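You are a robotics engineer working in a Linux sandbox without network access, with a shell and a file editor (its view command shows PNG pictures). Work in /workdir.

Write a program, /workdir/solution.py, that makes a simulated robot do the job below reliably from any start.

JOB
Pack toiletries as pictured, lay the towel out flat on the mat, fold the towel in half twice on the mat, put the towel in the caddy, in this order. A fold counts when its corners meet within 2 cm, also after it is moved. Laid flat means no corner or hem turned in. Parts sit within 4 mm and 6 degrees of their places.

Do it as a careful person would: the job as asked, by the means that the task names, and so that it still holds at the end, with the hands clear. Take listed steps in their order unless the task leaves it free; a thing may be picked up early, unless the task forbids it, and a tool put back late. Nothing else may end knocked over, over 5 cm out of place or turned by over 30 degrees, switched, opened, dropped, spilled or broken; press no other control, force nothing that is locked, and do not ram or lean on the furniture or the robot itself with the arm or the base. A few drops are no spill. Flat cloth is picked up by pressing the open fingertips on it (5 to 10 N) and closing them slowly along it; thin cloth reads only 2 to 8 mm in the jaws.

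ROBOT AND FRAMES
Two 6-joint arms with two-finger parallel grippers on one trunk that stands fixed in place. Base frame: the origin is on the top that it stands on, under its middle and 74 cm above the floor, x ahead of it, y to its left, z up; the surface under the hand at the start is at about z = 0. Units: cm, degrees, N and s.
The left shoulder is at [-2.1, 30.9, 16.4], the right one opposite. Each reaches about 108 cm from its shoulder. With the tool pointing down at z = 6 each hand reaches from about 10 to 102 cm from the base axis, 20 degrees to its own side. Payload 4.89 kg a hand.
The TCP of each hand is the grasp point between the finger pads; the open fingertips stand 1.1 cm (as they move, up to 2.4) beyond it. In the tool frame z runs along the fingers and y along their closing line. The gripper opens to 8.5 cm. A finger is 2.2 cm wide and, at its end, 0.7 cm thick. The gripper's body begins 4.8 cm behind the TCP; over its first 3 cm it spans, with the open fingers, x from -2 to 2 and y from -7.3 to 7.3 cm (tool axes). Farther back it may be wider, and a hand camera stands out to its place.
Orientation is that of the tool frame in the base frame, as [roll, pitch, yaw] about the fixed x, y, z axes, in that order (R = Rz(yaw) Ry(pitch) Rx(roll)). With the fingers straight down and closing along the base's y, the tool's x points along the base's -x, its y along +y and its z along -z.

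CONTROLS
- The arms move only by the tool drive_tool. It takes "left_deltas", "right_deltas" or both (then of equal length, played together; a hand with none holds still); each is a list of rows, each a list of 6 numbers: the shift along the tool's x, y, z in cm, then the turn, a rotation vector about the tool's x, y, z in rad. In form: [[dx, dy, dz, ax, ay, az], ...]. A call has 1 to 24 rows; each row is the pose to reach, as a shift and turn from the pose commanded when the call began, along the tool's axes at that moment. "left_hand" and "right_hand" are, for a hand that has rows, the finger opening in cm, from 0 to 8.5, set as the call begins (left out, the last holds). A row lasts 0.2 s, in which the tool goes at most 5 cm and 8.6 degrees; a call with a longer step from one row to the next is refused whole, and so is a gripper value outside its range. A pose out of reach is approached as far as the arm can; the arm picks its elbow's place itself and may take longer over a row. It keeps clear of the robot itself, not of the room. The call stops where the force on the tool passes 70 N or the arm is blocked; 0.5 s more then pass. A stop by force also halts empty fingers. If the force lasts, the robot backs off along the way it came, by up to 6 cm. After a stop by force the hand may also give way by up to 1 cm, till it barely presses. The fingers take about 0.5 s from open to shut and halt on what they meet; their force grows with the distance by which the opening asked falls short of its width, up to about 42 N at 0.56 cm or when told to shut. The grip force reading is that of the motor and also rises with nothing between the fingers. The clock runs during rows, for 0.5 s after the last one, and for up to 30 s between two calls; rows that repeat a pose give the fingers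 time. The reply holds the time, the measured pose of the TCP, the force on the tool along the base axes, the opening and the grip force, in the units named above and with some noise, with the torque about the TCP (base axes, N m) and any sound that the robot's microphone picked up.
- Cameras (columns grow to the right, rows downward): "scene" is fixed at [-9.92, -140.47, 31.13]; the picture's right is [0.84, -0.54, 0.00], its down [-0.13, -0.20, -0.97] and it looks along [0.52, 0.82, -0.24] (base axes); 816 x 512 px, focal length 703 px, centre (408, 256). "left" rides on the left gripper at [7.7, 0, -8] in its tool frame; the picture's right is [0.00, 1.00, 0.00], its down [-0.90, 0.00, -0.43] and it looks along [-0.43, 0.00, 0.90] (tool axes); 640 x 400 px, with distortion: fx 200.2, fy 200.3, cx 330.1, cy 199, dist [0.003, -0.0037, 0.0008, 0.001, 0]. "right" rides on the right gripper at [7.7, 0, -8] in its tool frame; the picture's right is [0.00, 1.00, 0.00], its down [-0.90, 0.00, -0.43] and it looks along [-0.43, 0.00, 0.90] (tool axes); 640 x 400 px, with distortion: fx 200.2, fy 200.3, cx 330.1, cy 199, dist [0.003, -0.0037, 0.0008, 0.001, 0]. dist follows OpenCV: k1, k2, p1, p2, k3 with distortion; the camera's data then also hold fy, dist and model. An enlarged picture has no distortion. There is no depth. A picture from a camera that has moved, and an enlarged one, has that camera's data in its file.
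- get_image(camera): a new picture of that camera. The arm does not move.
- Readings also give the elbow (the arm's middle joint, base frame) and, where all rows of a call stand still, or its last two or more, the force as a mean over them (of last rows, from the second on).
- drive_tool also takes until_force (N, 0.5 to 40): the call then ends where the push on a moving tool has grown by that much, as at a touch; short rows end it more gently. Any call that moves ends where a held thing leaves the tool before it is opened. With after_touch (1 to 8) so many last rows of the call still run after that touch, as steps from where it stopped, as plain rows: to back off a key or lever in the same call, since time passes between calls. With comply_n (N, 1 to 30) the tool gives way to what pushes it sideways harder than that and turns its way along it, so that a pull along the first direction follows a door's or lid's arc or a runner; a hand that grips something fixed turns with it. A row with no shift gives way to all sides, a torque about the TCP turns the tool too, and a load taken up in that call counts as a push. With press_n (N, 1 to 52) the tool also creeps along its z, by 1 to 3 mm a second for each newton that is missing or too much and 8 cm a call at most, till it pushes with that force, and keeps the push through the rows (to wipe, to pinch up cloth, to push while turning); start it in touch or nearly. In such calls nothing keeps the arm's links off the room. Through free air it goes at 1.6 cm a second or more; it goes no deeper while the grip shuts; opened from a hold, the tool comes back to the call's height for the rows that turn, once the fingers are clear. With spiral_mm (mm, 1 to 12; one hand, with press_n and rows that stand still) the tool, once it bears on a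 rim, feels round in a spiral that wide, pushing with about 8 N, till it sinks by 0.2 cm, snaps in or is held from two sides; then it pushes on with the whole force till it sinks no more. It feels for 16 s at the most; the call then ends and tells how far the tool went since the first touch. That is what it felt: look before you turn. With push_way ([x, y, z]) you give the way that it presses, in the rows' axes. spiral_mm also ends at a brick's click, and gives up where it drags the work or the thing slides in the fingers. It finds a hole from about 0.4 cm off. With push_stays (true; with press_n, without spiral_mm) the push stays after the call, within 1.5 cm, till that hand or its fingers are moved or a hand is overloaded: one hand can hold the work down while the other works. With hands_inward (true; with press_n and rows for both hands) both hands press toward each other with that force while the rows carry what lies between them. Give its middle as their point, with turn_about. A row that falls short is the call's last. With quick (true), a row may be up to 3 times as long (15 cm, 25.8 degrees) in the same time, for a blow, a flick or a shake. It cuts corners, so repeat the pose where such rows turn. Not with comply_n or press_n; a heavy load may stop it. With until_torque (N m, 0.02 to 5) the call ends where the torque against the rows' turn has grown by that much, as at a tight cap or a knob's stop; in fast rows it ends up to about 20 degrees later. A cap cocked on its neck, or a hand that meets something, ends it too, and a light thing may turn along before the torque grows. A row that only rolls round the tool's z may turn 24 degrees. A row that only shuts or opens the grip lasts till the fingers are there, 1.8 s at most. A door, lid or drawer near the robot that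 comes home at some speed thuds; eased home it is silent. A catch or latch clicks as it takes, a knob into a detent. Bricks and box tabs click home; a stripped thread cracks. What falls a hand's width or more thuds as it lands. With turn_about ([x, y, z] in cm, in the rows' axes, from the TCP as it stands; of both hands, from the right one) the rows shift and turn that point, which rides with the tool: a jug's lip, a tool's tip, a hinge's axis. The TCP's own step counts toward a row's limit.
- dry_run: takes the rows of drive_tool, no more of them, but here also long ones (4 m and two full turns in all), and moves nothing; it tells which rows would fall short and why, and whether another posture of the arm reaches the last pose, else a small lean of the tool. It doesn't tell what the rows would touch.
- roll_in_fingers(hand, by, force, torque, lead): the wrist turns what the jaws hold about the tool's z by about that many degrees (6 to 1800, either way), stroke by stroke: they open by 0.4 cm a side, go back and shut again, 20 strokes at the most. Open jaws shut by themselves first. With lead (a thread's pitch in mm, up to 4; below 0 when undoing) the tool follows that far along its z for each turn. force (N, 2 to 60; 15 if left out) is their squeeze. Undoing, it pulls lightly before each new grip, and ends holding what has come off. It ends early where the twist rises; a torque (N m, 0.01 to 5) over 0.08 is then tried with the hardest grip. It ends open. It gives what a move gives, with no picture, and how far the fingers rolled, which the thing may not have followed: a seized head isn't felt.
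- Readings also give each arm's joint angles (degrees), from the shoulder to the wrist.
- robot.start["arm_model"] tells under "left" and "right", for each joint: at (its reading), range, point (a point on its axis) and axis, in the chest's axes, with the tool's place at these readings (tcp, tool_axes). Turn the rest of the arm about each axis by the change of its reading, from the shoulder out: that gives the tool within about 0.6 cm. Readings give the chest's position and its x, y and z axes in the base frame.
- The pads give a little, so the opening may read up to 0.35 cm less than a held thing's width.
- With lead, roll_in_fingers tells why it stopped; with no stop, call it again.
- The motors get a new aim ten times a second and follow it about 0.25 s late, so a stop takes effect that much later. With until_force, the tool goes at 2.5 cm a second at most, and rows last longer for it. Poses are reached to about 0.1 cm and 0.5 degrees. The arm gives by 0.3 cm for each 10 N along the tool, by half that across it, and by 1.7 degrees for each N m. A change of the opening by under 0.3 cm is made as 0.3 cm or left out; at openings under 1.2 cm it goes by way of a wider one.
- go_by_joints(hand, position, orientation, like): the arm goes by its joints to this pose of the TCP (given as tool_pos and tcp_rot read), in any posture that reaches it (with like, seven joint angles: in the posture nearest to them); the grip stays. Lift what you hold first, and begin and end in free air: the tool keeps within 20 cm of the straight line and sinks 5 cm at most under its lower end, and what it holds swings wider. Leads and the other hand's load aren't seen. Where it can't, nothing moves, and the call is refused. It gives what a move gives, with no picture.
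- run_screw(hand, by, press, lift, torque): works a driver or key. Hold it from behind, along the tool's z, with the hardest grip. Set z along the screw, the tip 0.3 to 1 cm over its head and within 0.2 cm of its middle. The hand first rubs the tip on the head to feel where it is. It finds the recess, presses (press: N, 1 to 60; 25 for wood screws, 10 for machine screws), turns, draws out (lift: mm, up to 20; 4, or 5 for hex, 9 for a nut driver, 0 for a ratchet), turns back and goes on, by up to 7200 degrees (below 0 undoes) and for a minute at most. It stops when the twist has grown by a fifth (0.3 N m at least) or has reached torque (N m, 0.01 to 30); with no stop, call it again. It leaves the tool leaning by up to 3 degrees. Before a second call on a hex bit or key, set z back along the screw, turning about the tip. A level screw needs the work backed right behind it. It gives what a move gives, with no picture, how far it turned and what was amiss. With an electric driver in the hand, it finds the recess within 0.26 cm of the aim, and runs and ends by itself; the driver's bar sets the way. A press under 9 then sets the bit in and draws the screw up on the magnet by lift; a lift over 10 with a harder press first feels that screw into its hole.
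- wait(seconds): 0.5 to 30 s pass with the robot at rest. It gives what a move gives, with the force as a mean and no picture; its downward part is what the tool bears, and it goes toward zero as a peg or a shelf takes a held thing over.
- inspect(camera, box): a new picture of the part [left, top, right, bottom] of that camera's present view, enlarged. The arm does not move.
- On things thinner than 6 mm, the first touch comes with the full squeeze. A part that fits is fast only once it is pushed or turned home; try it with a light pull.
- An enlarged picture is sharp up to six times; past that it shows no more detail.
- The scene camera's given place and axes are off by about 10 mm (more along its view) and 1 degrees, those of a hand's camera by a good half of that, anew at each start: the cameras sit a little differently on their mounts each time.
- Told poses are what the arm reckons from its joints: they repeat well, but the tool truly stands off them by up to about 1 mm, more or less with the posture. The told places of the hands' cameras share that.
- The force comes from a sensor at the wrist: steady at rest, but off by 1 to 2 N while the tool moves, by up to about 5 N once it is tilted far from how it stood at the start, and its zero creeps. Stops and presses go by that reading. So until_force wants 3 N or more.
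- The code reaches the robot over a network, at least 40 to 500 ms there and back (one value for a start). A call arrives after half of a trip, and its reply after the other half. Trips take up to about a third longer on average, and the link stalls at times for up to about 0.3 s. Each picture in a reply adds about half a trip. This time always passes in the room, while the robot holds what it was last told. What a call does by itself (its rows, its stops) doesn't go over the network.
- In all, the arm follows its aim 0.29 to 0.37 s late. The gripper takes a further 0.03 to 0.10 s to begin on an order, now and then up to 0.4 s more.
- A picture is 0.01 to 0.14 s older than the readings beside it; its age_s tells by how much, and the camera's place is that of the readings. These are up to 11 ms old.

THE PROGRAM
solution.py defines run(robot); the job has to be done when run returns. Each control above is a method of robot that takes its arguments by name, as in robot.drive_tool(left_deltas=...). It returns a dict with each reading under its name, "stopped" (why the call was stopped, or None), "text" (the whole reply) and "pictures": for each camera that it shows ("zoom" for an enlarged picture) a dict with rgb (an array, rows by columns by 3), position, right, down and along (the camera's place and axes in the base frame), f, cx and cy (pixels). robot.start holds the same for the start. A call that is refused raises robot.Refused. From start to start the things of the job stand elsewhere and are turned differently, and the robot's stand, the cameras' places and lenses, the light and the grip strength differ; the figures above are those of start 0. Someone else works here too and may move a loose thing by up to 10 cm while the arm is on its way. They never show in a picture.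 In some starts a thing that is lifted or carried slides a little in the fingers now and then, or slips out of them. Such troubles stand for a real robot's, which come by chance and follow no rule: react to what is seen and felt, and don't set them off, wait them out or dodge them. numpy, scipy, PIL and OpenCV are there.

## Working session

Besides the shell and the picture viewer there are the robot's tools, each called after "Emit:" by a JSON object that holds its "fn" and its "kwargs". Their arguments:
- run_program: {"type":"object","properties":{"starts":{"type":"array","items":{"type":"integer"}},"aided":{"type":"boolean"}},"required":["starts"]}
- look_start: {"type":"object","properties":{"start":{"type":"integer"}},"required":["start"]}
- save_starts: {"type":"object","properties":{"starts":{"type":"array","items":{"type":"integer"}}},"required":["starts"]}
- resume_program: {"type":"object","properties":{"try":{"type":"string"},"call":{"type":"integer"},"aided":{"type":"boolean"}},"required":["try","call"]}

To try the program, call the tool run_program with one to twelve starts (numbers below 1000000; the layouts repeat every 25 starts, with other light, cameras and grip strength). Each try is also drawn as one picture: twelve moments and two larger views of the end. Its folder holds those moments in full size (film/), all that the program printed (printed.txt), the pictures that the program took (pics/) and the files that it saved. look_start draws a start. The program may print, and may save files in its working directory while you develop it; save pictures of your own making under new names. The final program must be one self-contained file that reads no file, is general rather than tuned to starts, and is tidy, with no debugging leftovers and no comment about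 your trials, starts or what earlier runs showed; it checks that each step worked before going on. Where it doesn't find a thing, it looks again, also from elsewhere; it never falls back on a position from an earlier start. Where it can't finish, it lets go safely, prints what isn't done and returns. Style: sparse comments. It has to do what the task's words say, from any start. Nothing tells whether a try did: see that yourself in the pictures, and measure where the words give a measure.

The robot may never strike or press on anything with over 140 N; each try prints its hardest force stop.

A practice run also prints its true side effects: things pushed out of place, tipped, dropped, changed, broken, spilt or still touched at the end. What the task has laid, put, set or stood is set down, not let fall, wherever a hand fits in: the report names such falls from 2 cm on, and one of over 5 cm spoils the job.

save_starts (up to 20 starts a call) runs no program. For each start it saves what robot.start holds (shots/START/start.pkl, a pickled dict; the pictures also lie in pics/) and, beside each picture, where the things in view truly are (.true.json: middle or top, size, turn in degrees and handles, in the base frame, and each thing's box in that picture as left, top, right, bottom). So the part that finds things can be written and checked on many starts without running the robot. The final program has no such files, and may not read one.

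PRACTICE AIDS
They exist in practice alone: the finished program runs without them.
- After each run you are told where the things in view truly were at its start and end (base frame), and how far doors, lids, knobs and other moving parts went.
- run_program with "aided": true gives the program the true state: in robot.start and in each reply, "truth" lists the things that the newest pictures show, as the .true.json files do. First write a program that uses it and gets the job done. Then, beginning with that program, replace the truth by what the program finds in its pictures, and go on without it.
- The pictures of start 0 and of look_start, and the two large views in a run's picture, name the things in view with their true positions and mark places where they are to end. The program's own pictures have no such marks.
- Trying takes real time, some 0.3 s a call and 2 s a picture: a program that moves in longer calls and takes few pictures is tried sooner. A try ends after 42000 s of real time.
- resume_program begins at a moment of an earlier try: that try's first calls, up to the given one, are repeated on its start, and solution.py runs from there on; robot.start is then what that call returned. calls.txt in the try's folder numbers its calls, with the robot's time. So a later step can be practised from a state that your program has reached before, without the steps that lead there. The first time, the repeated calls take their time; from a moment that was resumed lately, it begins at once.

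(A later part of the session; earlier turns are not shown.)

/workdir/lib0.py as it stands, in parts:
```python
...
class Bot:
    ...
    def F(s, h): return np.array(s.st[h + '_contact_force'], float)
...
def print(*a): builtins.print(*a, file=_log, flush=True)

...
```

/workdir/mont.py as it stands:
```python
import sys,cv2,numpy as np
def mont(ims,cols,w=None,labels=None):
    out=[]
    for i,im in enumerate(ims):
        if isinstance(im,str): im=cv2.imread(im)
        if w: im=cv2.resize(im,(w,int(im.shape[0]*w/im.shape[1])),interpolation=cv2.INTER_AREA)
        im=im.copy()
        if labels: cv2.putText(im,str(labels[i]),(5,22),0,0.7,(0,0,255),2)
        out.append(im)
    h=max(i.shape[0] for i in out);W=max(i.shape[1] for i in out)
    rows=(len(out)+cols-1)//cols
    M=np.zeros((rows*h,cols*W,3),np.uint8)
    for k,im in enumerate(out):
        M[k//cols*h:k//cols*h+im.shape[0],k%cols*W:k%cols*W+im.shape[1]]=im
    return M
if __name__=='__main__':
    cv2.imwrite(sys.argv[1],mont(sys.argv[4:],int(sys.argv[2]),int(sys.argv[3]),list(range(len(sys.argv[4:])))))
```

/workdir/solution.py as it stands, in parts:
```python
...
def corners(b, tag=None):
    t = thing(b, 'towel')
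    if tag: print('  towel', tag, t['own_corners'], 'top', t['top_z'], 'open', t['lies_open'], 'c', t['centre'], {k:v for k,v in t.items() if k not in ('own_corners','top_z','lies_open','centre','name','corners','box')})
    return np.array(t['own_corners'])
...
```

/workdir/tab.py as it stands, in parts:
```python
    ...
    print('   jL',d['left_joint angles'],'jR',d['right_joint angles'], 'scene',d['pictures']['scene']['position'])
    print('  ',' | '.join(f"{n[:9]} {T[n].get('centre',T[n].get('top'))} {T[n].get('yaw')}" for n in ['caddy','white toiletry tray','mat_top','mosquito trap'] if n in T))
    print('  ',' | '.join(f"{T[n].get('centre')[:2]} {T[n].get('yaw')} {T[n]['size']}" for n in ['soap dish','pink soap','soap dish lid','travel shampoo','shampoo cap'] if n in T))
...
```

View /workdir/tmp/m.jpg

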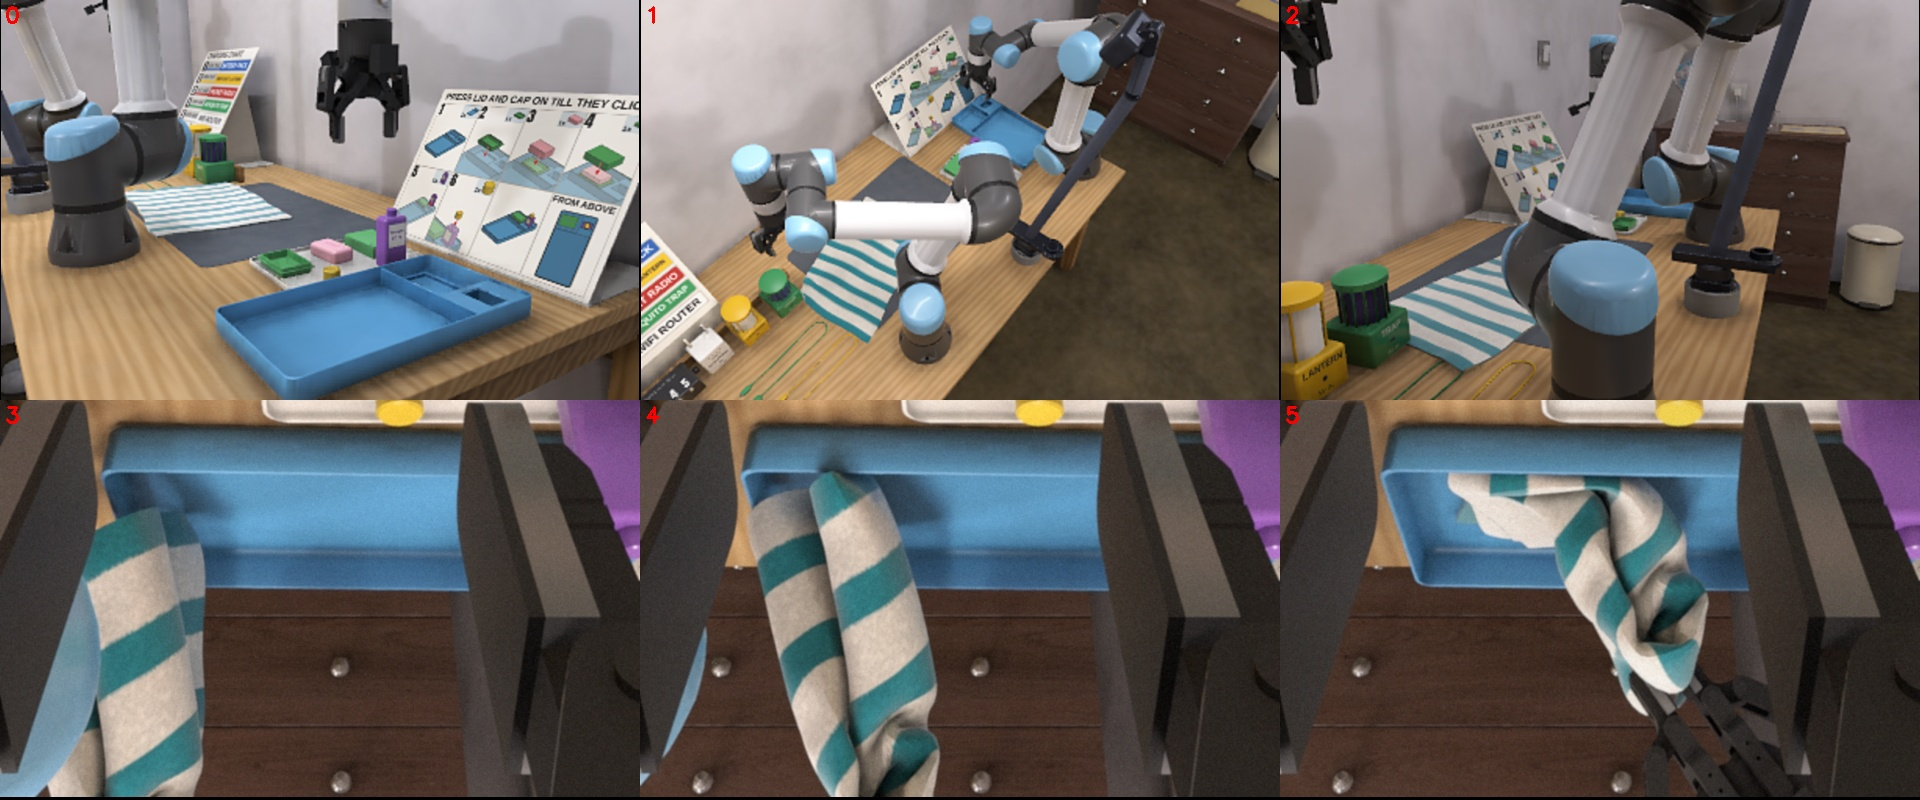

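```bash
cd /workdir && cat > src/a_core.py <<'E'
"""Packs the toiletries, lays the towel on the mat, folds it twice and puts it in the caddy.

Lengths are in cm and angles in degrees. A pose is a 4 x 4 matrix in the base frame.
"""
from dataclasses import dataclass

import cv2
import numpy as np
from numpy.linalg import inv, norm
from scipy.ndimage import gaussian_filter1d, map_coordinates
from scipy.optimize import least_squares
from scipy.spatial import ConvexHull
from scipy.spatial.transform import Rotation


class Unfinished(Exception):
    """A step of the job can't be brought to its end."""


# ---------------------------------------------------------------- geometry

DOWN = np.diag([-1.0, 1.0, -1.0, 1.0])
CAMERA_OFFSET = 7.7


def frame(x=0.0, y=0.0, z=0.0, yaw=0.0, pitch=0.0, roll=0.0):
    pose = np.eye(4)
    pose[:3, :3] = Rotation.from_euler("xyz", [roll, pitch, yaw], degrees=True).as_matrix()
    pose[:3, 3] = x, y, z
    return pose


def tool(x, y, z, yaw=0.0):
    """Fingers down; at yaw 0 they close along y and the camera is on the robot's side."""
    return frame(x, y, z, yaw) @ DOWN


def spot(pose):
    return pose[:3, 3].copy()


def bearing(vector):
    return np.degrees(np.arctan2(vector[1], vector[0]))


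def heading(pose):
    return wrap(bearing(pose[:, 1]) - 90)


def wrap(angle, period=360):
    return (angle + period / 2) % period - period / 2


def unit(vector):
    return np.asarray(vector) / (norm(vector, axis=-1, keepdims=True) + 1e-12)


def shifted(pose, x=0.0, y=0.0, z=0.0):
    return frame(x, y, z) @ pose


def at_height(pose, z):
    return shifted(pose, z=z - pose[2, 3])


def turned(pose, turn):
    """The pose turned in its place by a rotation vector in base axes."""
    pose = pose.copy()
    pose[:3, :3] = Rotation.from_rotvec(turn, degrees=True).as_matrix() @ pose[:3, :3]
    return pose


def offset(values):
    return turned(frame(*values[:3]), values[3:6])


def turn_between(a, b):
    return Rotation.from_matrix(b[:3, :3] @ a[:3, :3].T).as_rotvec(degrees=True)


def apart(a, b):
    return norm(spot(a) - spot(b))


def apply(pose, points):
    return np.asarray(points) @ pose[:3, :3].T + pose[:3, 3]


def line(a, b, step=4.0):
    shift, turn = spot(b) - spot(a), turn_between(a, b)
    rows = int(max(norm(shift) / step, norm(turn) / 7.5)) + 1
    return [turned(shifted(a, *shift * k), turn * k) for k in np.arange(1, rows + 1) / rows]


def block(length, width, bottom, top, corner=0.0, edge=0.0):
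    """Points that span a box with rounded upright corners and rounded level edges."""
    points = []
    for lean in np.radians([0, 30, 60, 90] if edge else [0]):
        radius, inset = corner - edge * (1 - np.cos(lean)), edge * (1 - np.sin(lean))
        for angle in np.radians(np.arange(0, 91, 15) if corner else [0]):
            x = length / 2 - corner + radius * np.cos(angle)
            y = width / 2 - corner + radius * np.sin(angle)
            points += [(i * x, j * y, z) for i in (-1, 1) for j in (-1, 1)
                       for z in (bottom + inset, top - inset)]
    return np.array(points)


def tip_reach(opening):
    """How far the fingertips stand beyond the TCP."""
    return 2.4 - 0.018 * opening ** 2


def hand_shape(opening):
    """Convex pieces of the gripper in the tool frame."""
    tip, inner = tip_reach(opening), opening / 2
    pad = [(x, y, z) for x in (-1.1, 1.1)
           for y, z in ((inner, tip), (inner + 0.7, tip), (inner, tip - 3.8), (inner + 2, tip - 3.8))]
    link = [(x, y, z) for x in (-1.9, 1.9)
            for y, z in ((inner + 0.3, tip - 3.8), (inner + 3, tip - 4.5), (inner + 3, -7.5), (0, -7))]
    palm = block(7.5, 7.5, -15, -6.5, 3.7)
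    return [np.array(piece) * (1, side, 1) for piece in (pad, link) for side in (-1, 1)] + [
        np.vstack([palm, block(4, 6, -5, -4.8)])]


# ---------------------------------------------------------------- motion

class Rig:
    """The robot, its two arms and their latest readings."""

    def __init__(self, robot):
        self.robot = robot
        self.readings = dict(robot.start)
        self.left, self.right = Arm(self, "left", 1), Arm(self, "right", -1)

    def drive(self, paths, opening=None, **options):
        """Plays each arm's list of poses, all together; tells whether they ran to their end."""
        rows = max(map(len, paths.values()))
        paths = {arm: [arm.pose] + path + path[-1:] * (rows - len(path)) for arm, path in paths.items()}
        for first in range(0, rows, 24):
            call = dict(options)
            for arm, path in paths.items():
                steps = inv(path[first]) @ np.array(path[first + 1:first + 25])
                turns = Rotation.from_matrix(steps[:, :3, :3]).as_rotvec()
                call[f"{arm.name}_deltas"] = np.hstack([steps[:, :3, 3], turns]).round(5).tolist()
                if opening is not None and first == 0:
                    call[f"{arm.name}_hand"] = float(opening)
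            self.readings.update(self.robot.drive_tool(**call))
            if self.readings["stopped"]:
                return False
        return True


class Arm:
    NEAREST = 26.0

    def __init__(self, rig, name, side):
        self.rig, self.name, self.side = rig, name, side
        self.foot = np.array([6.0, 42.0 * side])
        self.mount = np.eye(4)

    def reading(self, key):
        return self.rig.readings[f"{self.name}_{key}"]

    @property
    def pose(self):
        return frame(*self.reading("tool_pos"), *self.reading("tcp_rot")[::-1])

    @property
    def opening(self):
        return self.reading("opening")

    def path(self, *poses, step=4.0):
        ends = [self.pose, *poses]
        return [pose for a, b in zip(ends, poses) for pose in line(a, b, step)]

    def move(self, *poses, step=4.0, **options):
        return self.rig.drive({self: self.path(*poses, poses[-1], step=step)}, **options)

    def stay(self, rows=1, **options):
        return self.rig.drive({self: [self.pose] * rows}, **options)

    def route(self, goal, height):
        """A path up to a free height, around the arm's own foot and down to the goal."""
        start = self.pose
        ends = [at_height(pose, max(height, pose[2, 3])) for pose in (start, goal)]
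        keep = min(29, *(norm(pose[:2, 3] - self.foot) for pose in ends))
        middle = []
        for pose in line(*ends, 3.8):
            outward = pose[:2, 3] - self.foot
            middle.append(shifted(pose, *unit(outward) * max(0, keep - norm(outward))))
        return self.path(ends[0], *middle, goal, step=4.6) + [goal]

    def travel(self, goal, height=14.0, **options):
        if not self.rig.drive({self: self.route(goal, height)}, **options):
            raise Unfinished(f"the {self.name} arm was stopped on its way")

    def within_reach(self, pose):
        """Close to its own foot the arm gets down only with the wrist leaning outward."""
        outward = pose[:2, 3] - self.foot
        lean = np.clip(3 * (self.NEAREST - norm(outward)), 0, 30)
        return turned(pose, lean * unit([-outward[1], outward[0], 0]))

    def look(self, at=None):
        """A picture of the hand's camera: its whole view, or the part around a point."""
        box = [0, 0, 640, 400]
        if at is not None:
            x, y, z = apply(inv(self.pose @ frame(CAMERA_OFFSET, 0, -8, pitch=-25.6)), at)
            left = int(np.clip(110 + 200 * y / z, 0, 200))
            top = int(np.clip(62 - 200 * x / z, 0, 125))
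            box = [left, top, left + 440, top + 275]
        return View(self, self.rig.robot.inspect(camera=self.name, box=box)["pictures"]["zoom"])


E
cat > src/b_vision.py <<'E'
# ---------------------------------------------------------------- things and how they are seen

@dataclass(frozen=True)
class Colour:
    """A sector of the plane of log(R/G) and log(B/G), and the channel mix that shows its edges."""
    hue: float
    spread: float
    least: float
    mix: tuple


BLUE = Colour(151, 24, 0.28, (-1, 0, 1))
GREEN = Colour(-146, 22, 0.17, (-0.6, 1, -0.4))
PINK = Colour(22, 24, 0.12, (0.55, -1, 0.45))
PURPLE = Colour(62, 18, 0.25, (0.3, -1, 0.7))
YELLOW = Colour(-82, 14, 0.5, (0.3, 0.7, -1))


@dataclass(eq=False)
class Thing:
    """A rigid thing as convex pieces; its origin is under its middle, x along its length."""
    name: str
    colour: Colour
    shape: list

    @property
    def size(self):
        return np.vstack(self.shape).max(0) * (2, 2, 1)


@dataclass(eq=False)
class Part(Thing):
    grip_width: float
    grip_height: float
    seat: tuple
    clicks: bool = False


CADDY = Thing("caddy", BLUE, [np.vstack([block(35, 19, 3.1, 3.1, 1.2), block(34.7, 18.7, 0.3, 0.3, 1.2)])])
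DISH = Part("soap dish", GREEN, [block(8.6, 5.8, 0.85, 1.1), block(7.8, 5, 0.3, 1.7, 0.5)],
            5.3, 1.15, (12.7, 3.9, 0.4))
SOAP = Part("soap", PINK, [block(6.95, 4.15, 0.1, 2.4, 0.74, 0.74)], 4.2, 1.4, (12.7, 3.9, 0.6))
LID = Part("dish lid", GREEN, [block(8.62, 5.82, 0.15, 2.05)], 5.9, 0.7, (12.7, 3.9, 1.5), True)
BOTTLE = Part("shampoo", PURPLE, [block(4.32, 2.72, 0.1, 8.2, 0.58, 0.58), block(1.7, 1.7, 8, 9.3, 0.85)],
              2.8, 4.8, (12.7, -5.9, 0.4))
CAP = Part("shampoo cap", YELLOW, [block(2.54, 2.54, 0.4, 1.75, 1.27)], 2.6, 0.45, (12.7, -5.9, 8.6), True)
PARTS = (DISH, SOAP, LID, BOTTLE, CAP)

# How far a fit may stray from its guess: shifts and turns along the thing's own axes.
ON_LEVEL = (5, 5, 0, 0, 0, 30)
ANYHOW = (5, 5, 0.5, 2, 2, 30)
IN_JAWS = (1, 0.05, 0.5, 0, 5, 0.2)


class View:
    """One picture of a hand's camera."""

    def __init__(self, arm, picture):
        self.arm, self.rgb = arm, picture["rgb"].astype(np.float32)
        self.focal, self.centre = picture["f"], np.array([picture["cx"], picture["cy"]]) - 0.5
        self.told = frame(*picture["position"])
        self.told[:3, :3] = np.transpose([picture["right"], picture["down"], picture["along"]])
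        self.log = np.log(cv2.GaussianBlur(self.rgb, (0, 0), 0.8) + 6)
        red, blue = self.log[..., 0] - self.log[..., 1], self.log[..., 2] - self.log[..., 1]
        self.hue, self.saturation = np.degrees(np.arctan2(blue, red)), np.hypot(red, blue)
        self.hand = self.silhouette(hand_shape(arm.opening), arm.pose)

    @property
    def camera(self):
        return self.told @ self.arm.mount

    def project(self, points):
        points = apply(inv(self.camera), points)
        return self.centre + self.focal * points[..., :2] / np.maximum(points[..., 2:], 0.5)

    def ground(self, pixels, z):
        """Where the rays through these pixels meet the level z."""
        camera = self.camera
        rays = (np.asarray(pixels) - self.centre) / self.focal @ camera[:3, :2].T + camera[:3, 2]
        return spot(camera) + rays * (z - camera[2, 3]) / np.minimum(rays[..., 2:], -0.05)

    def sample(self, image, points):
        pixels = self.project(points)
        return map_coordinates(image, [pixels[..., 1], pixels[..., 0]], order=1, mode="nearest")

    def silhouette(self, shape, pose):
        mask = np.zeros(self.hue.shape, np.uint8)
        for piece in shape:
            pixels = self.project(apply(pose, piece)).round().astype(np.int32)
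            cv2.fillPoly(mask, [cv2.convexHull(pixels)], 1)
        return mask

    def mask(self, colour):
        mask = (abs(wrap(self.hue - colour.hue)) < colour.spread) & (self.saturation > colour.least)
        mask &= (self.log.max(2) > 3.7) & (self.hand == 0)
        return cv2.morphologyEx(mask.astype(np.uint8), cv2.MORPH_OPEN, np.ones((3, 3)))

    def blobs(self, colour):
        contours, _ = cv2.findContours(self.mask(colour), cv2.RETR_EXTERNAL, cv2.CHAIN_APPROX_NONE)
        return [(contour[:, 0], cv2.drawContours(np.zeros_like(self.hand), [contour], 0, 1, -1))
                for contour in contours if len(contour) > 20]

    def sighting(self, thing, pose):
        """What the picture shows of a thing that stands about at this pose."""
        expected = self.silhouette(thing.shape, pose)
        return Sighting(self, thing, [(contour, area) for contour, area in self.blobs(thing.colour)
                                      if (area & expected).sum() > 0.25 * area.sum()])

    def search(self, thing, level):
        """Poses at which the picture shows the thing upright at about this level, the best first."""
        found = []
        for blob in self.blobs(thing.colour):
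            points = self.ground(blob[0], level + 0.6 * thing.size[2])[:, :2].astype(np.float32)
            (x, y), sides, yaw = cv2.minAreaRect(points)
            if not (5 < x < 57 and 0.5 * thing.size[0] < max(sides) < 1.4 * norm(thing.size)):
                continue
            sighting = Sighting(self, thing, [blob])
            for turn in (0, 90):
                pose = fit([sighting], frame(x, y, level, yaw + turn), ON_LEVEL)
                found.append((sighting.agreement(pose), pose))
        return [pose for agreement, pose in sorted(found, key=lambda f: -f[0]) if agreement > 0.7]


class Sighting:
    """The area and the free outline of one thing in one picture."""

    def __init__(self, view, thing, blobs):
        self.view, self.thing = view, thing
        self.area = sum((area for _, area in blobs), np.zeros_like(view.hand))
        self.hidden = view.hand.copy()
        for colour in {GREEN, PURPLE, YELLOW} - {thing.colour}:
            self.hidden |= view.mask(colour)
        doubtful = cv2.dilate(self.hidden, np.ones((13, 13)), borderValue=1)
        channel = cv2.GaussianBlur(view.rgb @ np.float32(thing.colour.mix), (0, 0), 1)
        outline = [sharpened(contour, channel)[doubtful[contour[:, 1], contour[:, 0]] == 0]
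                   for contour, _ in blobs]
        outline = np.vstack([np.zeros((0, 2)), *outline])
        self.outline = outline[::1 + len(outline) // 200]

    def gaps(self, pose):
        """Distances in pixels from the outline seen to that of the thing at this pose."""
        hulls = [ConvexHull(self.view.project(apply(pose, piece))).equations for piece in self.thing.shape]
        return np.min([(self.outline @ hull[:, :2].T + hull[:, 2]).max(1) for hull in hulls], 0)

    def agreement(self, pose):
        expected, shown = self.view.silhouette(self.thing.shape, pose), self.hidden == 0
        return (expected & self.area)[shown].sum() / ((expected | self.area)[shown].sum() + 10)


def sharpened(contour, channel):
    """Moves each point of a contour across it to where the channel falls most steeply."""
    points = gaussian_filter1d(contour.astype(float), 1, axis=0, mode="wrap")
    outward = unit(gaussian_filter1d(points, 2.5, axis=0, order=1, mode="wrap")[:, ::-1] * (-1, 1))
    steps = np.arange(-4, 4.1, 0.25)
    probes = points[:, None] + steps[:, None] * outward[:, None]
    profiles = map_coordinates(channel, [probes[..., 1], probes[..., 0]], order=1, mode="nearest")
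    fall = -gaussian_filter1d(profiles, 2, axis=1, order=1, mode="nearest")
    weights = np.maximum(fall - 0.6 * fall.max(1, keepdims=True), 0) + 1e-9
    return points + outward * (weights @ steps / weights.sum(1))[:, None]


def solve(gaps, freedom):
    """The values, each within about its freedom, that close the gaps; stray gaps count little."""
    freedom = np.asarray(freedom, float)
    spread = np.diag(freedom)[:, freedom > 0]
    values = np.zeros(spread.shape[1])
    for scale in (6, 2, 0.6):
        values = least_squares(lambda v: np.concatenate([gaps(spread @ v), *[v * 0.2] * 25]), values,
                               loss="cauchy", f_scale=scale, max_nfev=12, ftol=1e-4).x
    return spread @ values


def fit(sightings, guess, freedom):
    def gaps(values):
        return np.concatenate([sighting.gaps(guess @ offset(values)) for sighting in sightings])

    return guess @ offset(solve(gaps, freedom))


def calibrate(arm, views, poses):
    """Finds how the camera sits on the hand from several views of the same things.

    Returns the things' poses and the gap, in pixels, that is left in the worst view.
    """
    sightings = [view.sighting(thing, pose) for view in views for thing, pose in poses.items()]
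    sightings = [s for s in sightings if len(s.outline) > 20]
    found = {}

    def gaps(values):
        arm.mount = offset(values)
        for k, thing in enumerate(poses, 1):
            found[thing] = poses[thing] @ offset(values[6 * k:])
        return np.concatenate([[0], *(s.gaps(found[s.thing]) for s in sightings)])

    gaps(solve(gaps, (0.7,) * 6 + ON_LEVEL * len(poses)))
    left = [[abs(s.gaps(found[s.thing])) for s in sightings if s.view is view] for view in views]
    return found, max(np.median(np.concatenate(each or [[np.inf]])) for each in left)


E
cat > tmp/off.py <<'E'
import pickle,glob,time,sys,os
sys.path.insert(0,'/workdir')
for f in sorted(glob.glob('/workdir/src/[a-e]_*.py')): exec(compile(open(f).read(),f,'exec'))
from mont import mont
np.set_printoptions(precision=2,suppress=True,linewidth=200)
NAMES={CADDY:'caddy',DISH:'soap dish',SOAP:'pink soap',LID:'soap dish lid',BOTTLE:'travel shampoo',CAP:'shampoo cap'}
class Fake: start={}
def load(path,arm):
    d=pickle.load(open(path,'rb')); arm.rig.readings=d['st']
    if 'mount' in d: arm.mount=d['mount']
    v=View(arm,d['pic']); v.T={t['name']:t for t in (d['truth'] or []) if 'centre' in t}; v.d=d; return v
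def tpose(T,th):
    t=T[NAMES[th]]; return frame(*t['centre'][:2],t['foot_top_z'][0],t['yaw']+(90 if th is CADDY else 0))
def err(a,b): return np.r_[spot(a)-spot(b),wrap(heading(a)-heading(b),180)]
def draw(v,*masks):
    im=v.rgb[...,::-1].astype(np.uint8).copy()
    for m,c in zip(masks,[(0,0,255),(255,255,255),(0,255,255),(255,0,255)]*5):
        cv2.drawContours(im,cv2.findContours(m.astype(np.uint8),cv2.RETR_LIST,cv2.CHAIN_APPROX_NONE)[0],-1,c,1)
    return im
E
cat > tmp/t4.py <<'E'
from off import *
ims=[]
for r in sorted(glob.glob('runs/017_*')):
    arm=Rig(Fake).right
    s=load(r+'/survey.pkl',arm); t=time.time(); c=s.search(CADDY,0); print(r,len(c),err(c[0],tpose(s.T,CADDY)),round(time.time()-t,2))
    V=[load(f'{r}/{v}.pkl',arm) for v in ('v0','v3','v4')]; T=V[0].T
    t=time.time(); P={CADDY:V[0].search(CADDY,0)[0]}
    for p in (SOAP,LID,CAP): P[p]=V[0].search(p,.4)[0]
    print('  search',round(time.time()-t,2),[len(V[0].search(p,.4)) for p in PARTS],err(P[LID],tpose(T,LID)))
    for PP in ({CADDY:P[CADDY]},P):
        arm.mount=np.eye(4); t=time.time(); F,left=calibrate(arm,V,PP); dt=time.time()-t
        v=load(r+'/v1.pkl',arm)
        print('  ',len(PP),round(dt,1),round(left,2),spot(arm.mount),turn_between(np.eye(4),arm.mount),'cad',err(F[CADDY],tpose(T,CADDY)),'lid',err(fit([v.sighting(LID,tpose(T,LID))],tpose(T,LID),ANYHOW),tpose(T,LID)))
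    v=load(r+'/v3raw.pkl',arm); ims.append(draw(v,v.hand))
cv2.imwrite('tmp/m.jpg',mont(ims[:6],3,640))
E
OMP_NUM_THREADS=1 python3 tmp/t4.py
```

```text
runs/017_start0 1 [0.87 2.24 0.   2.52] 1.15
  search 0.6 [2, 2, 2, 2, 2] [-0.2   0.89  0.    0.53]
   1 0.4 0.16 [-0.22 -0.01  0.48] [-0.5  -0.88  0.48] cad [-0.02  0.04  0.   -0.67] lid [ 0.12 -0.14 -0.05  0.05]
   4 1.5 0.31 [-0.15 -0.03  0.48] [-0.53 -0.93  0.34] cad [ 0.02  0.03  0.   -0.58] lid [ 0.11 -0.09 -0.06  0.16]
runs/017_start10 1 [ 0.72 -1.78  0.   -0.67] 1.2
  search 0.59 [2, 2, 2, 1, 2] [ 0.07 -0.2   0.    0.76]
   1 0.4 0.11 [ 0.26 -0.17  0.66] [-0.07  0.34  0.85] cad [-0.11  0.01  0.   -0.54] lid [ 0.08 -0.12 -0.13 -0.65]
   4 1.8 0.21 [ 0.3  -0.2   0.66] [-0.09  0.32  0.81] cad [-0.09  0.02  0.   -0.51] lid [ 0.06 -0.09 -0.14 -0.62]
runs/017_start113 2 [0.52 2.49 0.   2.54] 0.1
  search 0.39 [3, 2, 3, 2, 2] [-0.64  0.43  0.   -0.83]
   1 0.2 0.13 [ 0.03  0.36 -0.38] [-0.45 -0.34  0.  ] cad [-0.   -0.05  0.   -0.36] lid [ 0.12 -0.02 -0.06 -0.2 ]
   4 1.0 0.23 [ 0.09  0.32 -0.38] [-0.44 -0.39 -0.06] cad [ 0.03 -0.02  0.   -0.31] lid [ 0.09  0.02 -0.08 -0.17]
runs/017_start19 1 [ 0.96 -0.22  0.   -0.29] 0.52
  search 0.34 [2, 2, 2, 1, 2] [ 1.11  0.03  0.   -0.14]
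   1 0.2 0.29 [ 0.13 -0.52 -0.01] [ 0.79 -0.05  0.25] cad [-0.08 -0.04  0.   -0.45] lid [ 0.2   0.01 -0.24 -0.32]
   4 1.0 0.38 [ 0.16 -0.52 -0.02] [ 0.74 -0.05  0.14] cad [-0.05 -0.07  0.   -0.36] lid [ 0.2   0.04 -0.23 -0.22]
runs/017_start2 1 [0.7  0.2  0.   1.26] 0.68
  search 0.35 [2, 2, 3, 1, 2] [0.06 0.16 0.   1.27]
   1 0.2 0.2 [-0.07 -0.07 -0.36] [0.2  0.04 0.71] cad [-0.12  0.04  0.    0.14] lid [ 0.08 -0.05 -0.03 -0.01]
   4 1.0 0.3 [ 0.07 -0.21 -0.36] [ 0.08 -0.07  0.61] cad [-0.03  0.11  0.    0.19] lid [ 0.    0.05 -0.07  0.04]
runs/017_start23 1 [0.42 0.95 0.   0.34] 0.5
  search 0.35 [2, 2, 2, 1, 2] [-0.11  0.01  0.   -0.56]
   1 0.2 0.13 [-0.12  0.25 -0.83] [ 0.42 -0.42  0.14] cad [-0.15  0.07  0.   -0.01] lid [ 0.04 -0.05 -0.09 -0.14]
   4 1.0 0.17 [-0.08  0.15 -0.82] [ 0.28 -0.44  0.07] cad [-0.13  0.09  0.    0.01] lid [ 0.01 -0.01 -0.1  -0.08]
runs/017_start6 1 [-0.5   0.75  0.   -0.26] 0.66
  search 0.35 [2, 2, 3, 2, 2] [-0.09  0.23  0.   -0.61]
   1 0.2 0.16 [-0.36  0.4   0.63] [ 0.04  0.2  -0.56] cad [-0.05 -0.2   0.   -0.38] lid [ 0.23 -0.14 -0.15 -0.4 ]
   4 1.0 0.28 [-0.21  0.34  0.62] [ 0.09  0.09 -0.7 ] cad [ 0.06 -0.14  0.   -0.32] lid [ 0.16 -0.03 -0.17 -0.32]
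runs/017_start7 1 [ 1.29  0.51  0.   -0.58] 0.6
  search 0.34 [2, 2, 2, 1, 2] [ 1.41  0.47  0.   -0.72]
   1 0.2 0.19 [-0.47 -0.34 -0.21] [1.09 0.09 0.11] cad [ 0.    0.08  0.   -0.53] lid [ 0.18 -0.14 -0.01 -0.26]
   4 0.9 0.43 [-0.4  -0.41 -0.22] [ 0.95  0.05 -0.05] cad [ 0.05  0.08  0.   -0.45] lid [ 0.16 -0.08 -0.   -0.12]
```

View /workdir/tmp/m.jpg

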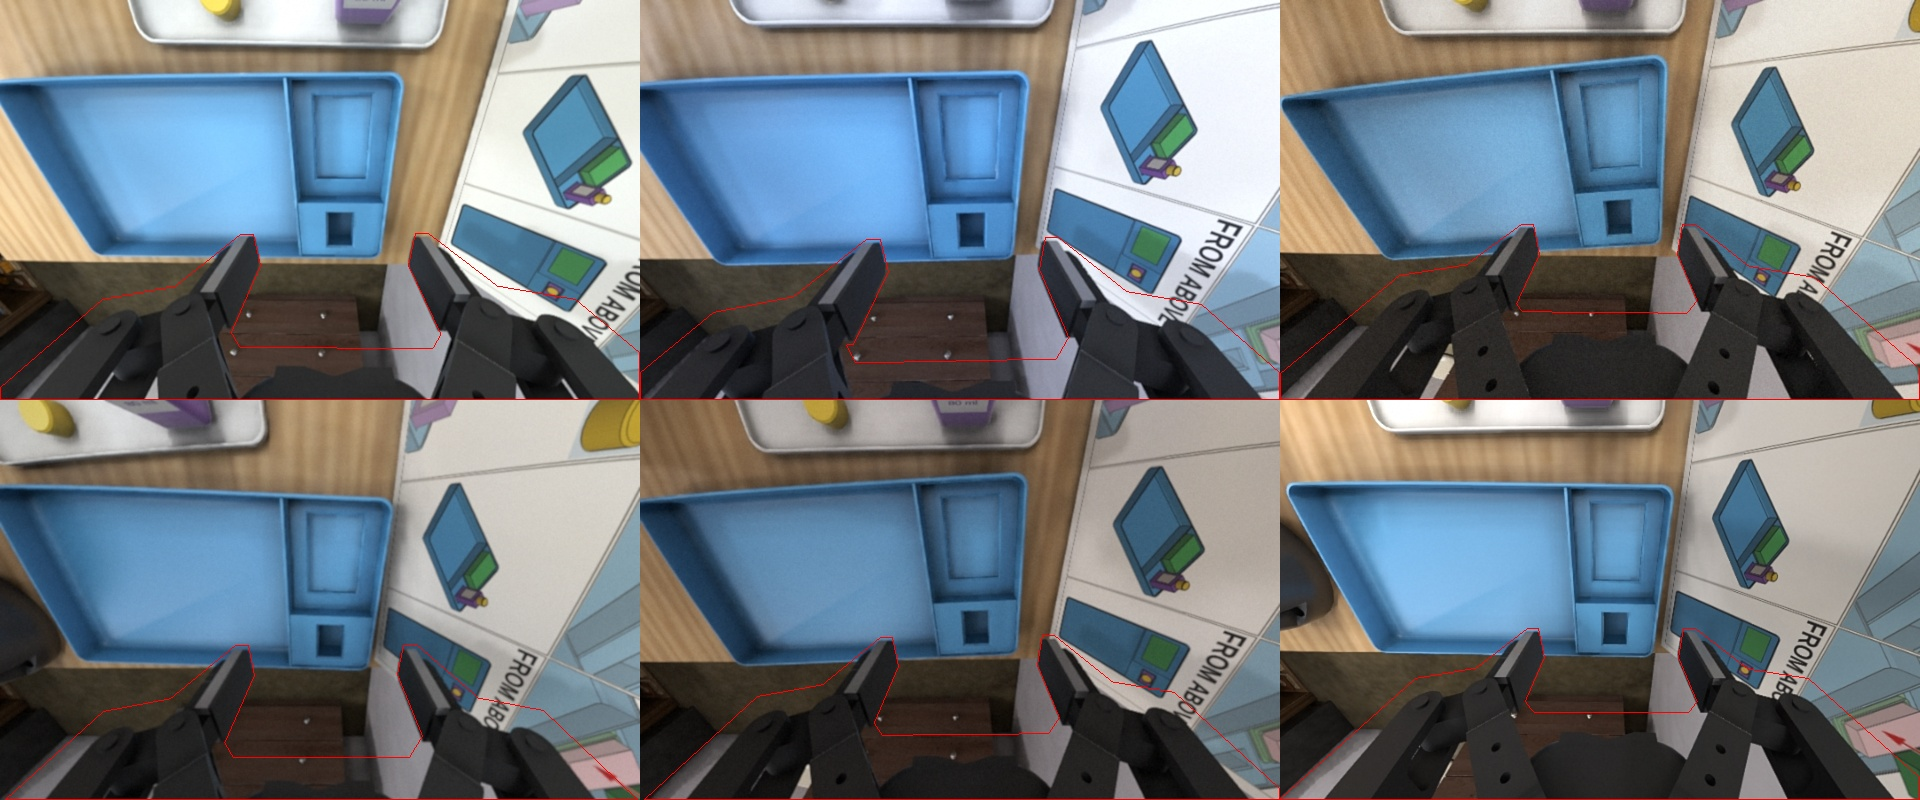

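```bash
cd /workdir && python3 - <<'E'
import re
s=open('src/b_vision.py').read()
a=s.index('def solve('); b=s.index('def fit(')
s=s[:a]+'''def solve(gaps, freedom):
    """The values, each within about its freedom, that close the gaps; stray gaps count little."""
    spread = np.diag(freedom)[np.flatnonzero(freedom)]
    shares = np.zeros(len(spread))
    for scale in (16, 8, 8, 4, 4, 2, 2, 1, 0.6, 0.6):
        now = gaps(shares @ spread)
        slopes = np.array([(gaps(shares @ spread + 1e-3 * step) - now) / 1e-3 for step in spread])
        weighted = slopes / (4 + 4 * (now / scale) ** 2)
        change = np.linalg.solve(weighted @ slopes.T + np.eye(len(spread)), weighted @ now + shares)
        shares -= change / max(1, abs(change).max())
    return shares @ spread


'''+s[b:]
open('src/b_vision.py','w').write(s)
s=open('src/a_core.py').read().replace('from scipy.optimize import least_squares\n','')
open('src/a_core.py','w').write(s)
E
cat > tmp/t5.py <<'E'
from off import *
for r in sorted(glob.glob('runs/017_*')):
    arm=Rig(Fake).right
    V=[load(f'{r}/{v}.pkl',arm) for v in ('v0','v3','v4')]; T=V[0].T
    F,left=calibrate(arm,V,{CADDY:V[0].search(CADDY,0)[0]})
    out=[]
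    for n in ('survey','v0','v1','v2','v4'):
        v=load(f'{r}/{n}.pkl',arm)
        for th in (DISH,LID):
            pose=fit([v.sighting(th,tpose(T,th))],tpose(T,th),ON_LEVEL)
            g=np.stack(np.meshgrid(np.linspace(-3.8,3.8,30),np.linspace(-2.4,2.4,20),[1.7]),-1)[:,:,0]
            b=v.sample(v.log[...,1],apply(pose,g))
            out.append((b-cv2.GaussianBlur(b,(0,0),3)).std())
    print(round(left,2),err(F[CADDY],tpose(T,CADDY)),'dish',np.array(out[::2])*100,'lid',np.array(out[1::2])*100)
E
OMP_NUM_THREADS=1 python3 tmp/t5.py
```

```text
0.15 [-0.02  0.03  0.   -0.65] dish [ 8.74 17.04 19.86 17.38 17.49] lid [1.32 0.75 1.17 0.73 0.79]
0.11 [-0.11  0.01  0.   -0.52] dish [ 9.06 16.75 21.4  18.82 18.92] lid [1.29 9.39 0.73 0.7  0.67]
0.13 [-0.   -0.04  0.   -0.36] dish [ 8.74 16.52 20.65 18.42 18.46] lid [ 1.3  14.91  0.99  0.96  0.95]
0.3 [-0.08 -0.04  0.   -0.42] dish [ 9.66 19.6  11.8  17.3  17.52] lid [1.41 0.63 1.57 0.87 0.74]
0.19 [-0.11  0.04  0.    0.16] dish [ 5.82 15.54 19.55 17.11 16.58] lid [1.46 0.97 1.69 0.88 0.85]
0.14 [-0.15  0.07  0.   -0.01] dish [ 9.66 18.39 20.79 19.26 20.11] lid [ 1.33 14.13  0.71  0.62  0.72]
0.17 [-0.05 -0.19  0.   -0.39] dish [ 8.81 18.16 21.22 18.24 18.35] lid [1.27 5.   1.29 0.65 0.76]
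0.21 [ 0.01  0.08  0.   -0.5 ] dish [ 8.96 19.88 21.85 19.37 19.67] lid [1.1  0.7  1.68 0.74 0.69]
```

```bash
cd /workdir && cat > src/c_pack.py <<'E'
# ---------------------------------------------------------------- packing

def is_hollow(view, pose):
    """Tells the open dish, with its shaded inner walls, from the plain top of the lid."""
    grid = np.stack(np.meshgrid(np.linspace(-3.8, 3.8, 30), np.linspace(-2.4, 2.4, 20), [1.7]), -1)[:, :, 0]
    shade = view.sample(view.log[..., 1], apply(pose, grid))
    return np.percentile(abs(shade - cv2.GaussianBlur(shade, (0, 0), 2)), 60) > 0.025


def nearest_turn(pose, yaw):
    """Of a pose and its half turn, the one that heads nearer to this yaw."""
    return pose if abs(wrap(heading(pose) - yaw)) <= 90 else pose @ frame(yaw=180)


class Packer:
    """Puts the five parts into the caddy with the right hand, in the leaflet's order."""

    LOOK_HEIGHT = 14.0
    CARRY_HEIGHT = 4.0

    def __init__(self, rig):
        self.arm = rig.right
        self.poses = {}

    def run(self):
        self.find_caddy()
        for part in PARTS:
            for _ in range(6):
                held = self.pick(part)
                if held is not None and self.place(part, held) and self.is_seated(part):
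                    break
            else:
                raise Unfinished(f"the {part.name} would not go into its place")

    def find_caddy(self):
        """Finds the caddy and calibrates the hand's camera on it."""
        arm = self.arm
        for y in (-45, -80, -15) * 2:
            arm.travel(tool(34, y, 40), 38)
            for guess in arm.look().search(CADDY, 0)[:1]:
                x, y, _ = spot(guess)
                views = []
                for pose in (tool(39, y + 12, 24), tool(40, y + 10, 22, -160), tool(x + 11, y, 14, -90)):
                    arm.travel(pose, 22)
                    views.append(arm.look(apply(pose, (8, 0, 20))))
                    guess = fit([views[-1].sighting(CADDY, guess)], guess, ON_LEVEL)
                found, gap = calibrate(arm, views, {CADDY: guess})
                if gap < 0.6:
                    self.poses[CADDY] = min(
                        (found[CADDY], found[CADDY] @ frame(yaw=180)),
                        key=lambda pose: views[0].sample(views[0].log[..., 2], apply(pose, [BOTTLE.seat]))[0])
                    for view in views[:2]:
                        for part in PARTS:
                            self.spot_part(view, part)
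                    return
                arm.mount = np.eye(4)
        raise Unfinished("the caddy was not found")

    def spot_part(self, view, part):
        for pose in view.search(part, 0.4):
            if part.colour is not GREEN or is_hollow(view, pose) == (part is DISH):
                self.poses[part] = nearest_turn(pose, 0 if part is BOTTLE else -90)
                return True
        return False

    def look_down_on(self, point):
        x, y = np.clip(point[0], 32, 50), point[1] - CAMERA_OFFSET + 2
        self.arm.travel(tool(x, y, self.LOOK_HEIGHT, -90))
        return self.arm.look(point)

    def find(self, part):
        """Returns a view from above in which the part has just been found."""
        y = self.poses[CADDY][1, 3]
        for lookout in (tool(38, y + 14, 24, -90), tool(39, y + 18, 26), tool(39, y, 30), tool(39, y + 38, 30),
                        tool(34, y + 14, 30, -150), None):
            if part in self.poses:
                view = self.look_down_on(spot(self.poses.pop(part)))
                if self.spot_part(view, part):
                    return view
            if lookout is not None:
                self.arm.travel(lookout)
                self.spot_part(self.arm.look(apply(lookout, (8, 0, 20))), part)
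        raise Unfinished(f"the {part.name} was not found")

    def grasp(self, part):
        pose = self.poses[part]
        x, y, z = spot(pose)
        yaw = -90 if part is CAP else heading(pose)
        return self.arm.within_reach(tool(x, y, z + part.grip_height, yaw)) @ frame(z=-tip_reach(part.grip_width))

    def pick(self, part):
        """Takes hold of the part; returns its pose in the tool frame, or None."""
        arm = self.arm
        above = self.find(part).sighting(part, self.poses[part])
        rise = part.size[2] - part.grip_height + 1.5
        hover = shifted(self.grasp(part), z=rise)
        arm.travel(at_height(hover, self.LOOK_HEIGHT), opening=part.grip_width + 1.6)
        if not arm.move(hover, until_force=8):
            return None
        close = arm.look(spot(self.poses[part])).sighting(part, self.poses[part])
        self.poses[part] = fit([above, close], self.poses[part], ANYHOW)
        if min(above.agreement(self.poses[part]), close.agreement(self.poses[part])) < 0.7:
            return None
        grasp = self.grasp(part)
        if not arm.move(shifted(grasp, z=rise - 0.7), grasp, until_force=6):
            return None
        arm.stay(2, opening=part.grip_width - 0.6)
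        if abs(arm.opening - part.grip_width) > 0.45:
            arm.stay(opening=min(8.5, part.grip_width + 2.5))
            return None
        held = inv(arm.pose) @ self.poses[part]
        return frame(held[0, 3], 0, held[2, 3]) @ DOWN

    def carry(self, part, held, goal):
        """Carries the part low over the table, on the robot's side of the standing bottle."""
        arm = self.arm
        start = at_height(arm.pose @ held, self.CARRY_HEIGHT)
        start = frame(*spot(start), heading(start))
        stops = [start, at_height(goal, self.CARRY_HEIGHT), goal]
        if PARTS.index(part) < PARTS.index(BOTTLE):
            lane = self.poses[BOTTLE][0, 3] - 9.5
            stops[1:1] = [shifted(pose, x=min(0, lane - pose[0, 3])) for pose in stops[:2]]
        return arm.move(*(arm.within_reach(pose) @ inv(held) for pose in stops), step=2)

    def seat(self, part):
        return self.poses[CADDY] @ frame(*part.seat, -90)

    def place(self, part, held):
        arm = self.arm
        above = max(self.CARRY_HEIGHT, part.seat[2] + 2)
        self.carry(part, held, at_height(shifted(self.seat(part), x=-8), above))
        view = arm.look()
        self.poses[CADDY] = fit([view.sighting(CADDY, self.poses[CADDY])], self.poses[CADDY], ON_LEVEL)
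        seen = view.sighting(part, arm.pose @ held)
        now = inv(arm.pose) @ fit([seen], arm.pose @ held, IN_JAWS)
        note("held", spot(held), "seen", spot(now), turn_between(held, now), seen.agreement(arm.pose @ now), self.poses[CADDY])
        goal = self.seat(part) @ inv(held)
        arm.move(shifted(goal, z=above - part.seat[2]), step=2)
        arm.move(shifted(goal, z=-0.3), step=0.3, until_force=5)
        note("touch", spot(arm.pose) - spot(goal))
        arm.stay(4, press_n=12)
        note("press", spot(arm.pose) - spot(goal))
        arm.look(spot(self.seat(part)))
        if part.clicks:
            arm.stay(5, press_n=40)
            note("press", spot(arm.pose) - spot(goal))
        arm.stay(opening=part.grip_width + 0.8)
        self.poses[part] = self.seat(part)
        return True

    def is_seated(self, part):
        view = self.look_down_on(spot(self.seat(part)))
        self.poses[CADDY] = fit([view.sighting(CADDY, self.poses[CADDY])], self.poses[CADDY], ON_LEVEL)
        seen = view.sighting(part, self.seat(part))
        pose = fit([seen], self.seat(part), ANYHOW)
        note("seated", spot(pose) - spot(self.seat(part)), turn_between(self.seat(part), pose), seen.agreement(pose), self.poses[CADDY])
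        return True


E
cat > src/e_run.py <<'E'
def run(robot):
    rig = Rig(robot)
    rig.drive({arm: arm.path(tool(*arm.pose[:2, 3], 38)) for arm in (rig.left, rig.right)})
    rig.left.travel(tool(36, 55, 40))
    Packer(rig).run()
E
cat > src/z_dev.py <<'E'


# ================================================================ dev harness
import pickle, sys, traceback
np.set_printoptions(precision=2, suppress=True, linewidth=250)
_log = open('log.txt', 'w')
def _fmt(a):
    if isinstance(a, np.ndarray) and a.shape == (4, 4): return f'{np.r_[spot(a), heading(a)]}'
    if isinstance(a, (float, np.floating)): return f'{a:.2f}'
    return str(a).replace('\n', '')
def note(*a): print('  #', *map(_fmt, a), file=_log, flush=True)
_WATCH = ('caddy', 'soap dish', 'pink soap', 'soap dish lid', 'travel shampoo', 'shampoo cap', 'towel', 'white toiletry tray')
class _Spy:
    def __init__(s, robot): s._r = robot; s.start = robot.start; s.Refused = robot.Refused; s.n = 0; s.T = {}; s.truth = robot.start.get('truth'); s.all = {}
    def __getattr__(s, name):
        f = getattr(s._r, name)
        def call(**kw):
            rep = f(**kw); s.n += 1; s.last = rep
            who = [fr.name for fr in traceback.extract_stack()[:-1] if fr.name not in ('drive', 'move', 'stay', 'travel', '_look', 'look', '<listcomp>', '<dictcomp>')][-1]
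            if name == 'drive_tool':
                for h in ('left', 'right'):
                    if h + '_deltas' in kw:
                        o = {k: round(v, 1) for k, v in kw.items() if isinstance(v, (int, float))}
                        snd = [l for l in rep['text'].split('\n') if 'sound' in l or 'click' in l or 'thud' in l or 'short' in l]
                        print(f"{s.n} {who} {h[0]} t={rep['time_s']} p={rep[h+'_tool_pos']} r={rep[h+'_tcp_rot']} F={rep[h+'_contact_force']} o={rep[h+'_opening']} g={rep[h+'_grip_force']} {o or ''} {'STOP ' + rep['stopped'][:90] if rep['stopped'] else ''} {snd or ''}", file=_log, flush=True)
            if rep.get('truth'):
                s.truth = rep['truth']
                for t in s.truth:
                    if t['name'] in _WATCH and 'centre' in t:
                        s.all[t['name']] = t
                        v = np.r_[t['centre'], t['yaw'] / 10, t['tilt'] / 10] if 'yaw' in t else np.r_[np.ravel(t['own_corners']), t['top_z']] / 3
                        if t['name'] not in s.T or abs(v - s.T[t['name']]).max() > .05:
                            s.T[t['name']] = v
                            print('      =', t['name'], *((t['centre'], t['yaw'], t['tilt']) if 'yaw' in t else (t['own_corners'], t['top_z'], t['lies_open'])), file=_log, flush=True)
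            s.who = who
            return rep
        return call
_plain_look = Arm.look
def _look(self, *a, **k):
    v = _plain_look(self, *a, **k); s = self.rig.robot
    name = f'w{s.n:03d}_{s.who}_{self.name[0]}'
    print(name, file=_log, flush=True)
    pickle.dump(dict(pic=s.last['pictures']['zoom'], truth=list(s.all.values()), mount=self.mount, st={k: x for k, x in self.rig.readings.items() if k not in ('pictures', 'truth')}), open(name + '.pkl', 'wb'))
    return v
Arm.look = _look
_plain_run = run
def run(robot):
    global SPY
    SPY = _Spy(robot)
    try: (globals().get('dev_run') or _plain_run)(SPY)
    except Exception:
        print(traceback.format_exc(), file=_log, flush=True); raise
E
cat > build.sh <<'E'
#!/bin/bash
# build.sh [extra.py]: dev build;  build.sh final: without notes and harness
cd /workdir
if [ "$1" = final ]; then cat src/[a-e]_*.py | grep -v '^ *note(' > solution.py; else cat src/[a-e]_*.py src/z_dev.py $1 > solution.py; fi
python3 -m py_compile solution.py; python3 -m pyflakes solution.py 2>/dev/null
E
cat > see.py <<'E'
# see.py RUN_GLOB PATTERN [cols] [width]: montage of saved views -> tmp/m.jpg
import sys,glob,pickle,re,cv2
from mont import mont
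fs=[f for f in sorted(glob.glob(f'runs/{sys.argv[1]}/w*.pkl')) if re.search(sys.argv[2],f.split('/')[-1])]
cv2.imwrite('tmp/m.jpg',mont([pickle.load(open(f,'rb'))['pic']['rgb'][...,::-1] for f in fs],int(sys.argv[3]) if len(sys.argv)>3 else 4,int(sys.argv[4]) if len(sys.argv)>4 else 480,[f.split('start')[1][:-4] for f in fs])); print(len(fs))
E
chmod +x build.sh; ./build.sh
```

```text
(no output)
```

Emit:
{"fn": "run_program", "kwargs": {"starts": [4], "aided": true}}

```text
start 4: the program ran to its end; ended at 196 s after 93 calls; force stops 0; side effects: none; picture: runs/018_start4/film.png
truly, at the start (base frame, cm): caddy middle [35.3, -51.2, 1.6], turned -92.0 degrees; soap dish middle [31.5, -28.5, 1.3], turned -90.0 degrees; pink soap middle [40.0, -28.5, 1.6], turned -85.0 degrees; travel shampoo middle [46.0, -36.6, 5.1], turned 0.0 degrees; soap dish lid middle [48.3, -28.5, 1.5], turned -90.0 degrees; shampoo cap middle [35.0, -36.6, 1.3], turned 90.0 degrees; towel middle [33.2, 20.2, 0.4], its own corners [[20.4, 43.8, 0.5], [18.2, -0.3, 0.4], [45.7, -2.5, 0.4], [47.0, 40.6, 0.1]], 100% lying open; mat top [38.5, 7.0, 0.2], turned -90.0 degrees; caddy top [30.6, -51.0, 0.4], turned -92.0 degrees; caddy leaflet middle [64.6, -42.0, 13.3], turned -90.0 degrees; white toiletry tray middle [40.0, -31.0, 0.6], turned -90.0 degrees
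truly, at the end (base frame, cm): caddy middle [35.3, -51.2, 1.6], turned -92.0 degrees; soap dish middle [48.1, -47.8, 1.3], turned -92.0 degrees; pink soap middle [48.1, -47.8, 2.0], turned -92.0 degrees; travel shampoo middle [47.9, -57.5, 5.1], turned -92.0 degrees; soap dish lid middle [48.1, -47.8, 2.6], turned -92.0 degrees; shampoo cap middle [47.9, -57.5, 9.7], turned 88.0 degrees; towel middle [33.2, 20.2, 0.4], its own corners [[20.4, 43.8, 0.5], [18.2, -0.3, 0.4], [45.7, -2.5, 0.4], [47.0, 40.6, 0.1]], 100% lying open; mat top [38.5, 7.0, 0.2], turned -90.0 degrees; caddy top [30.6, -51.0, 0.4], turned -92.0 degrees; caddy leaflet middle [64.6, -42.0, 13.3], turned -90.0 degrees; white toiletry tray middle [40.0, -31.0, 0.6], turned -90.0 degrees; emergency lantern middle [47.3, 56.4, 7.5], turned -90.0 degrees; mosquito trap middle [46.8, 44.6, 6.9], turned -91.0 degrees; green lead middle [32.0, 53.8, 0.2]; charging chart middle [63.8, 79.0, 18.7], turned -90.0 degrees
```

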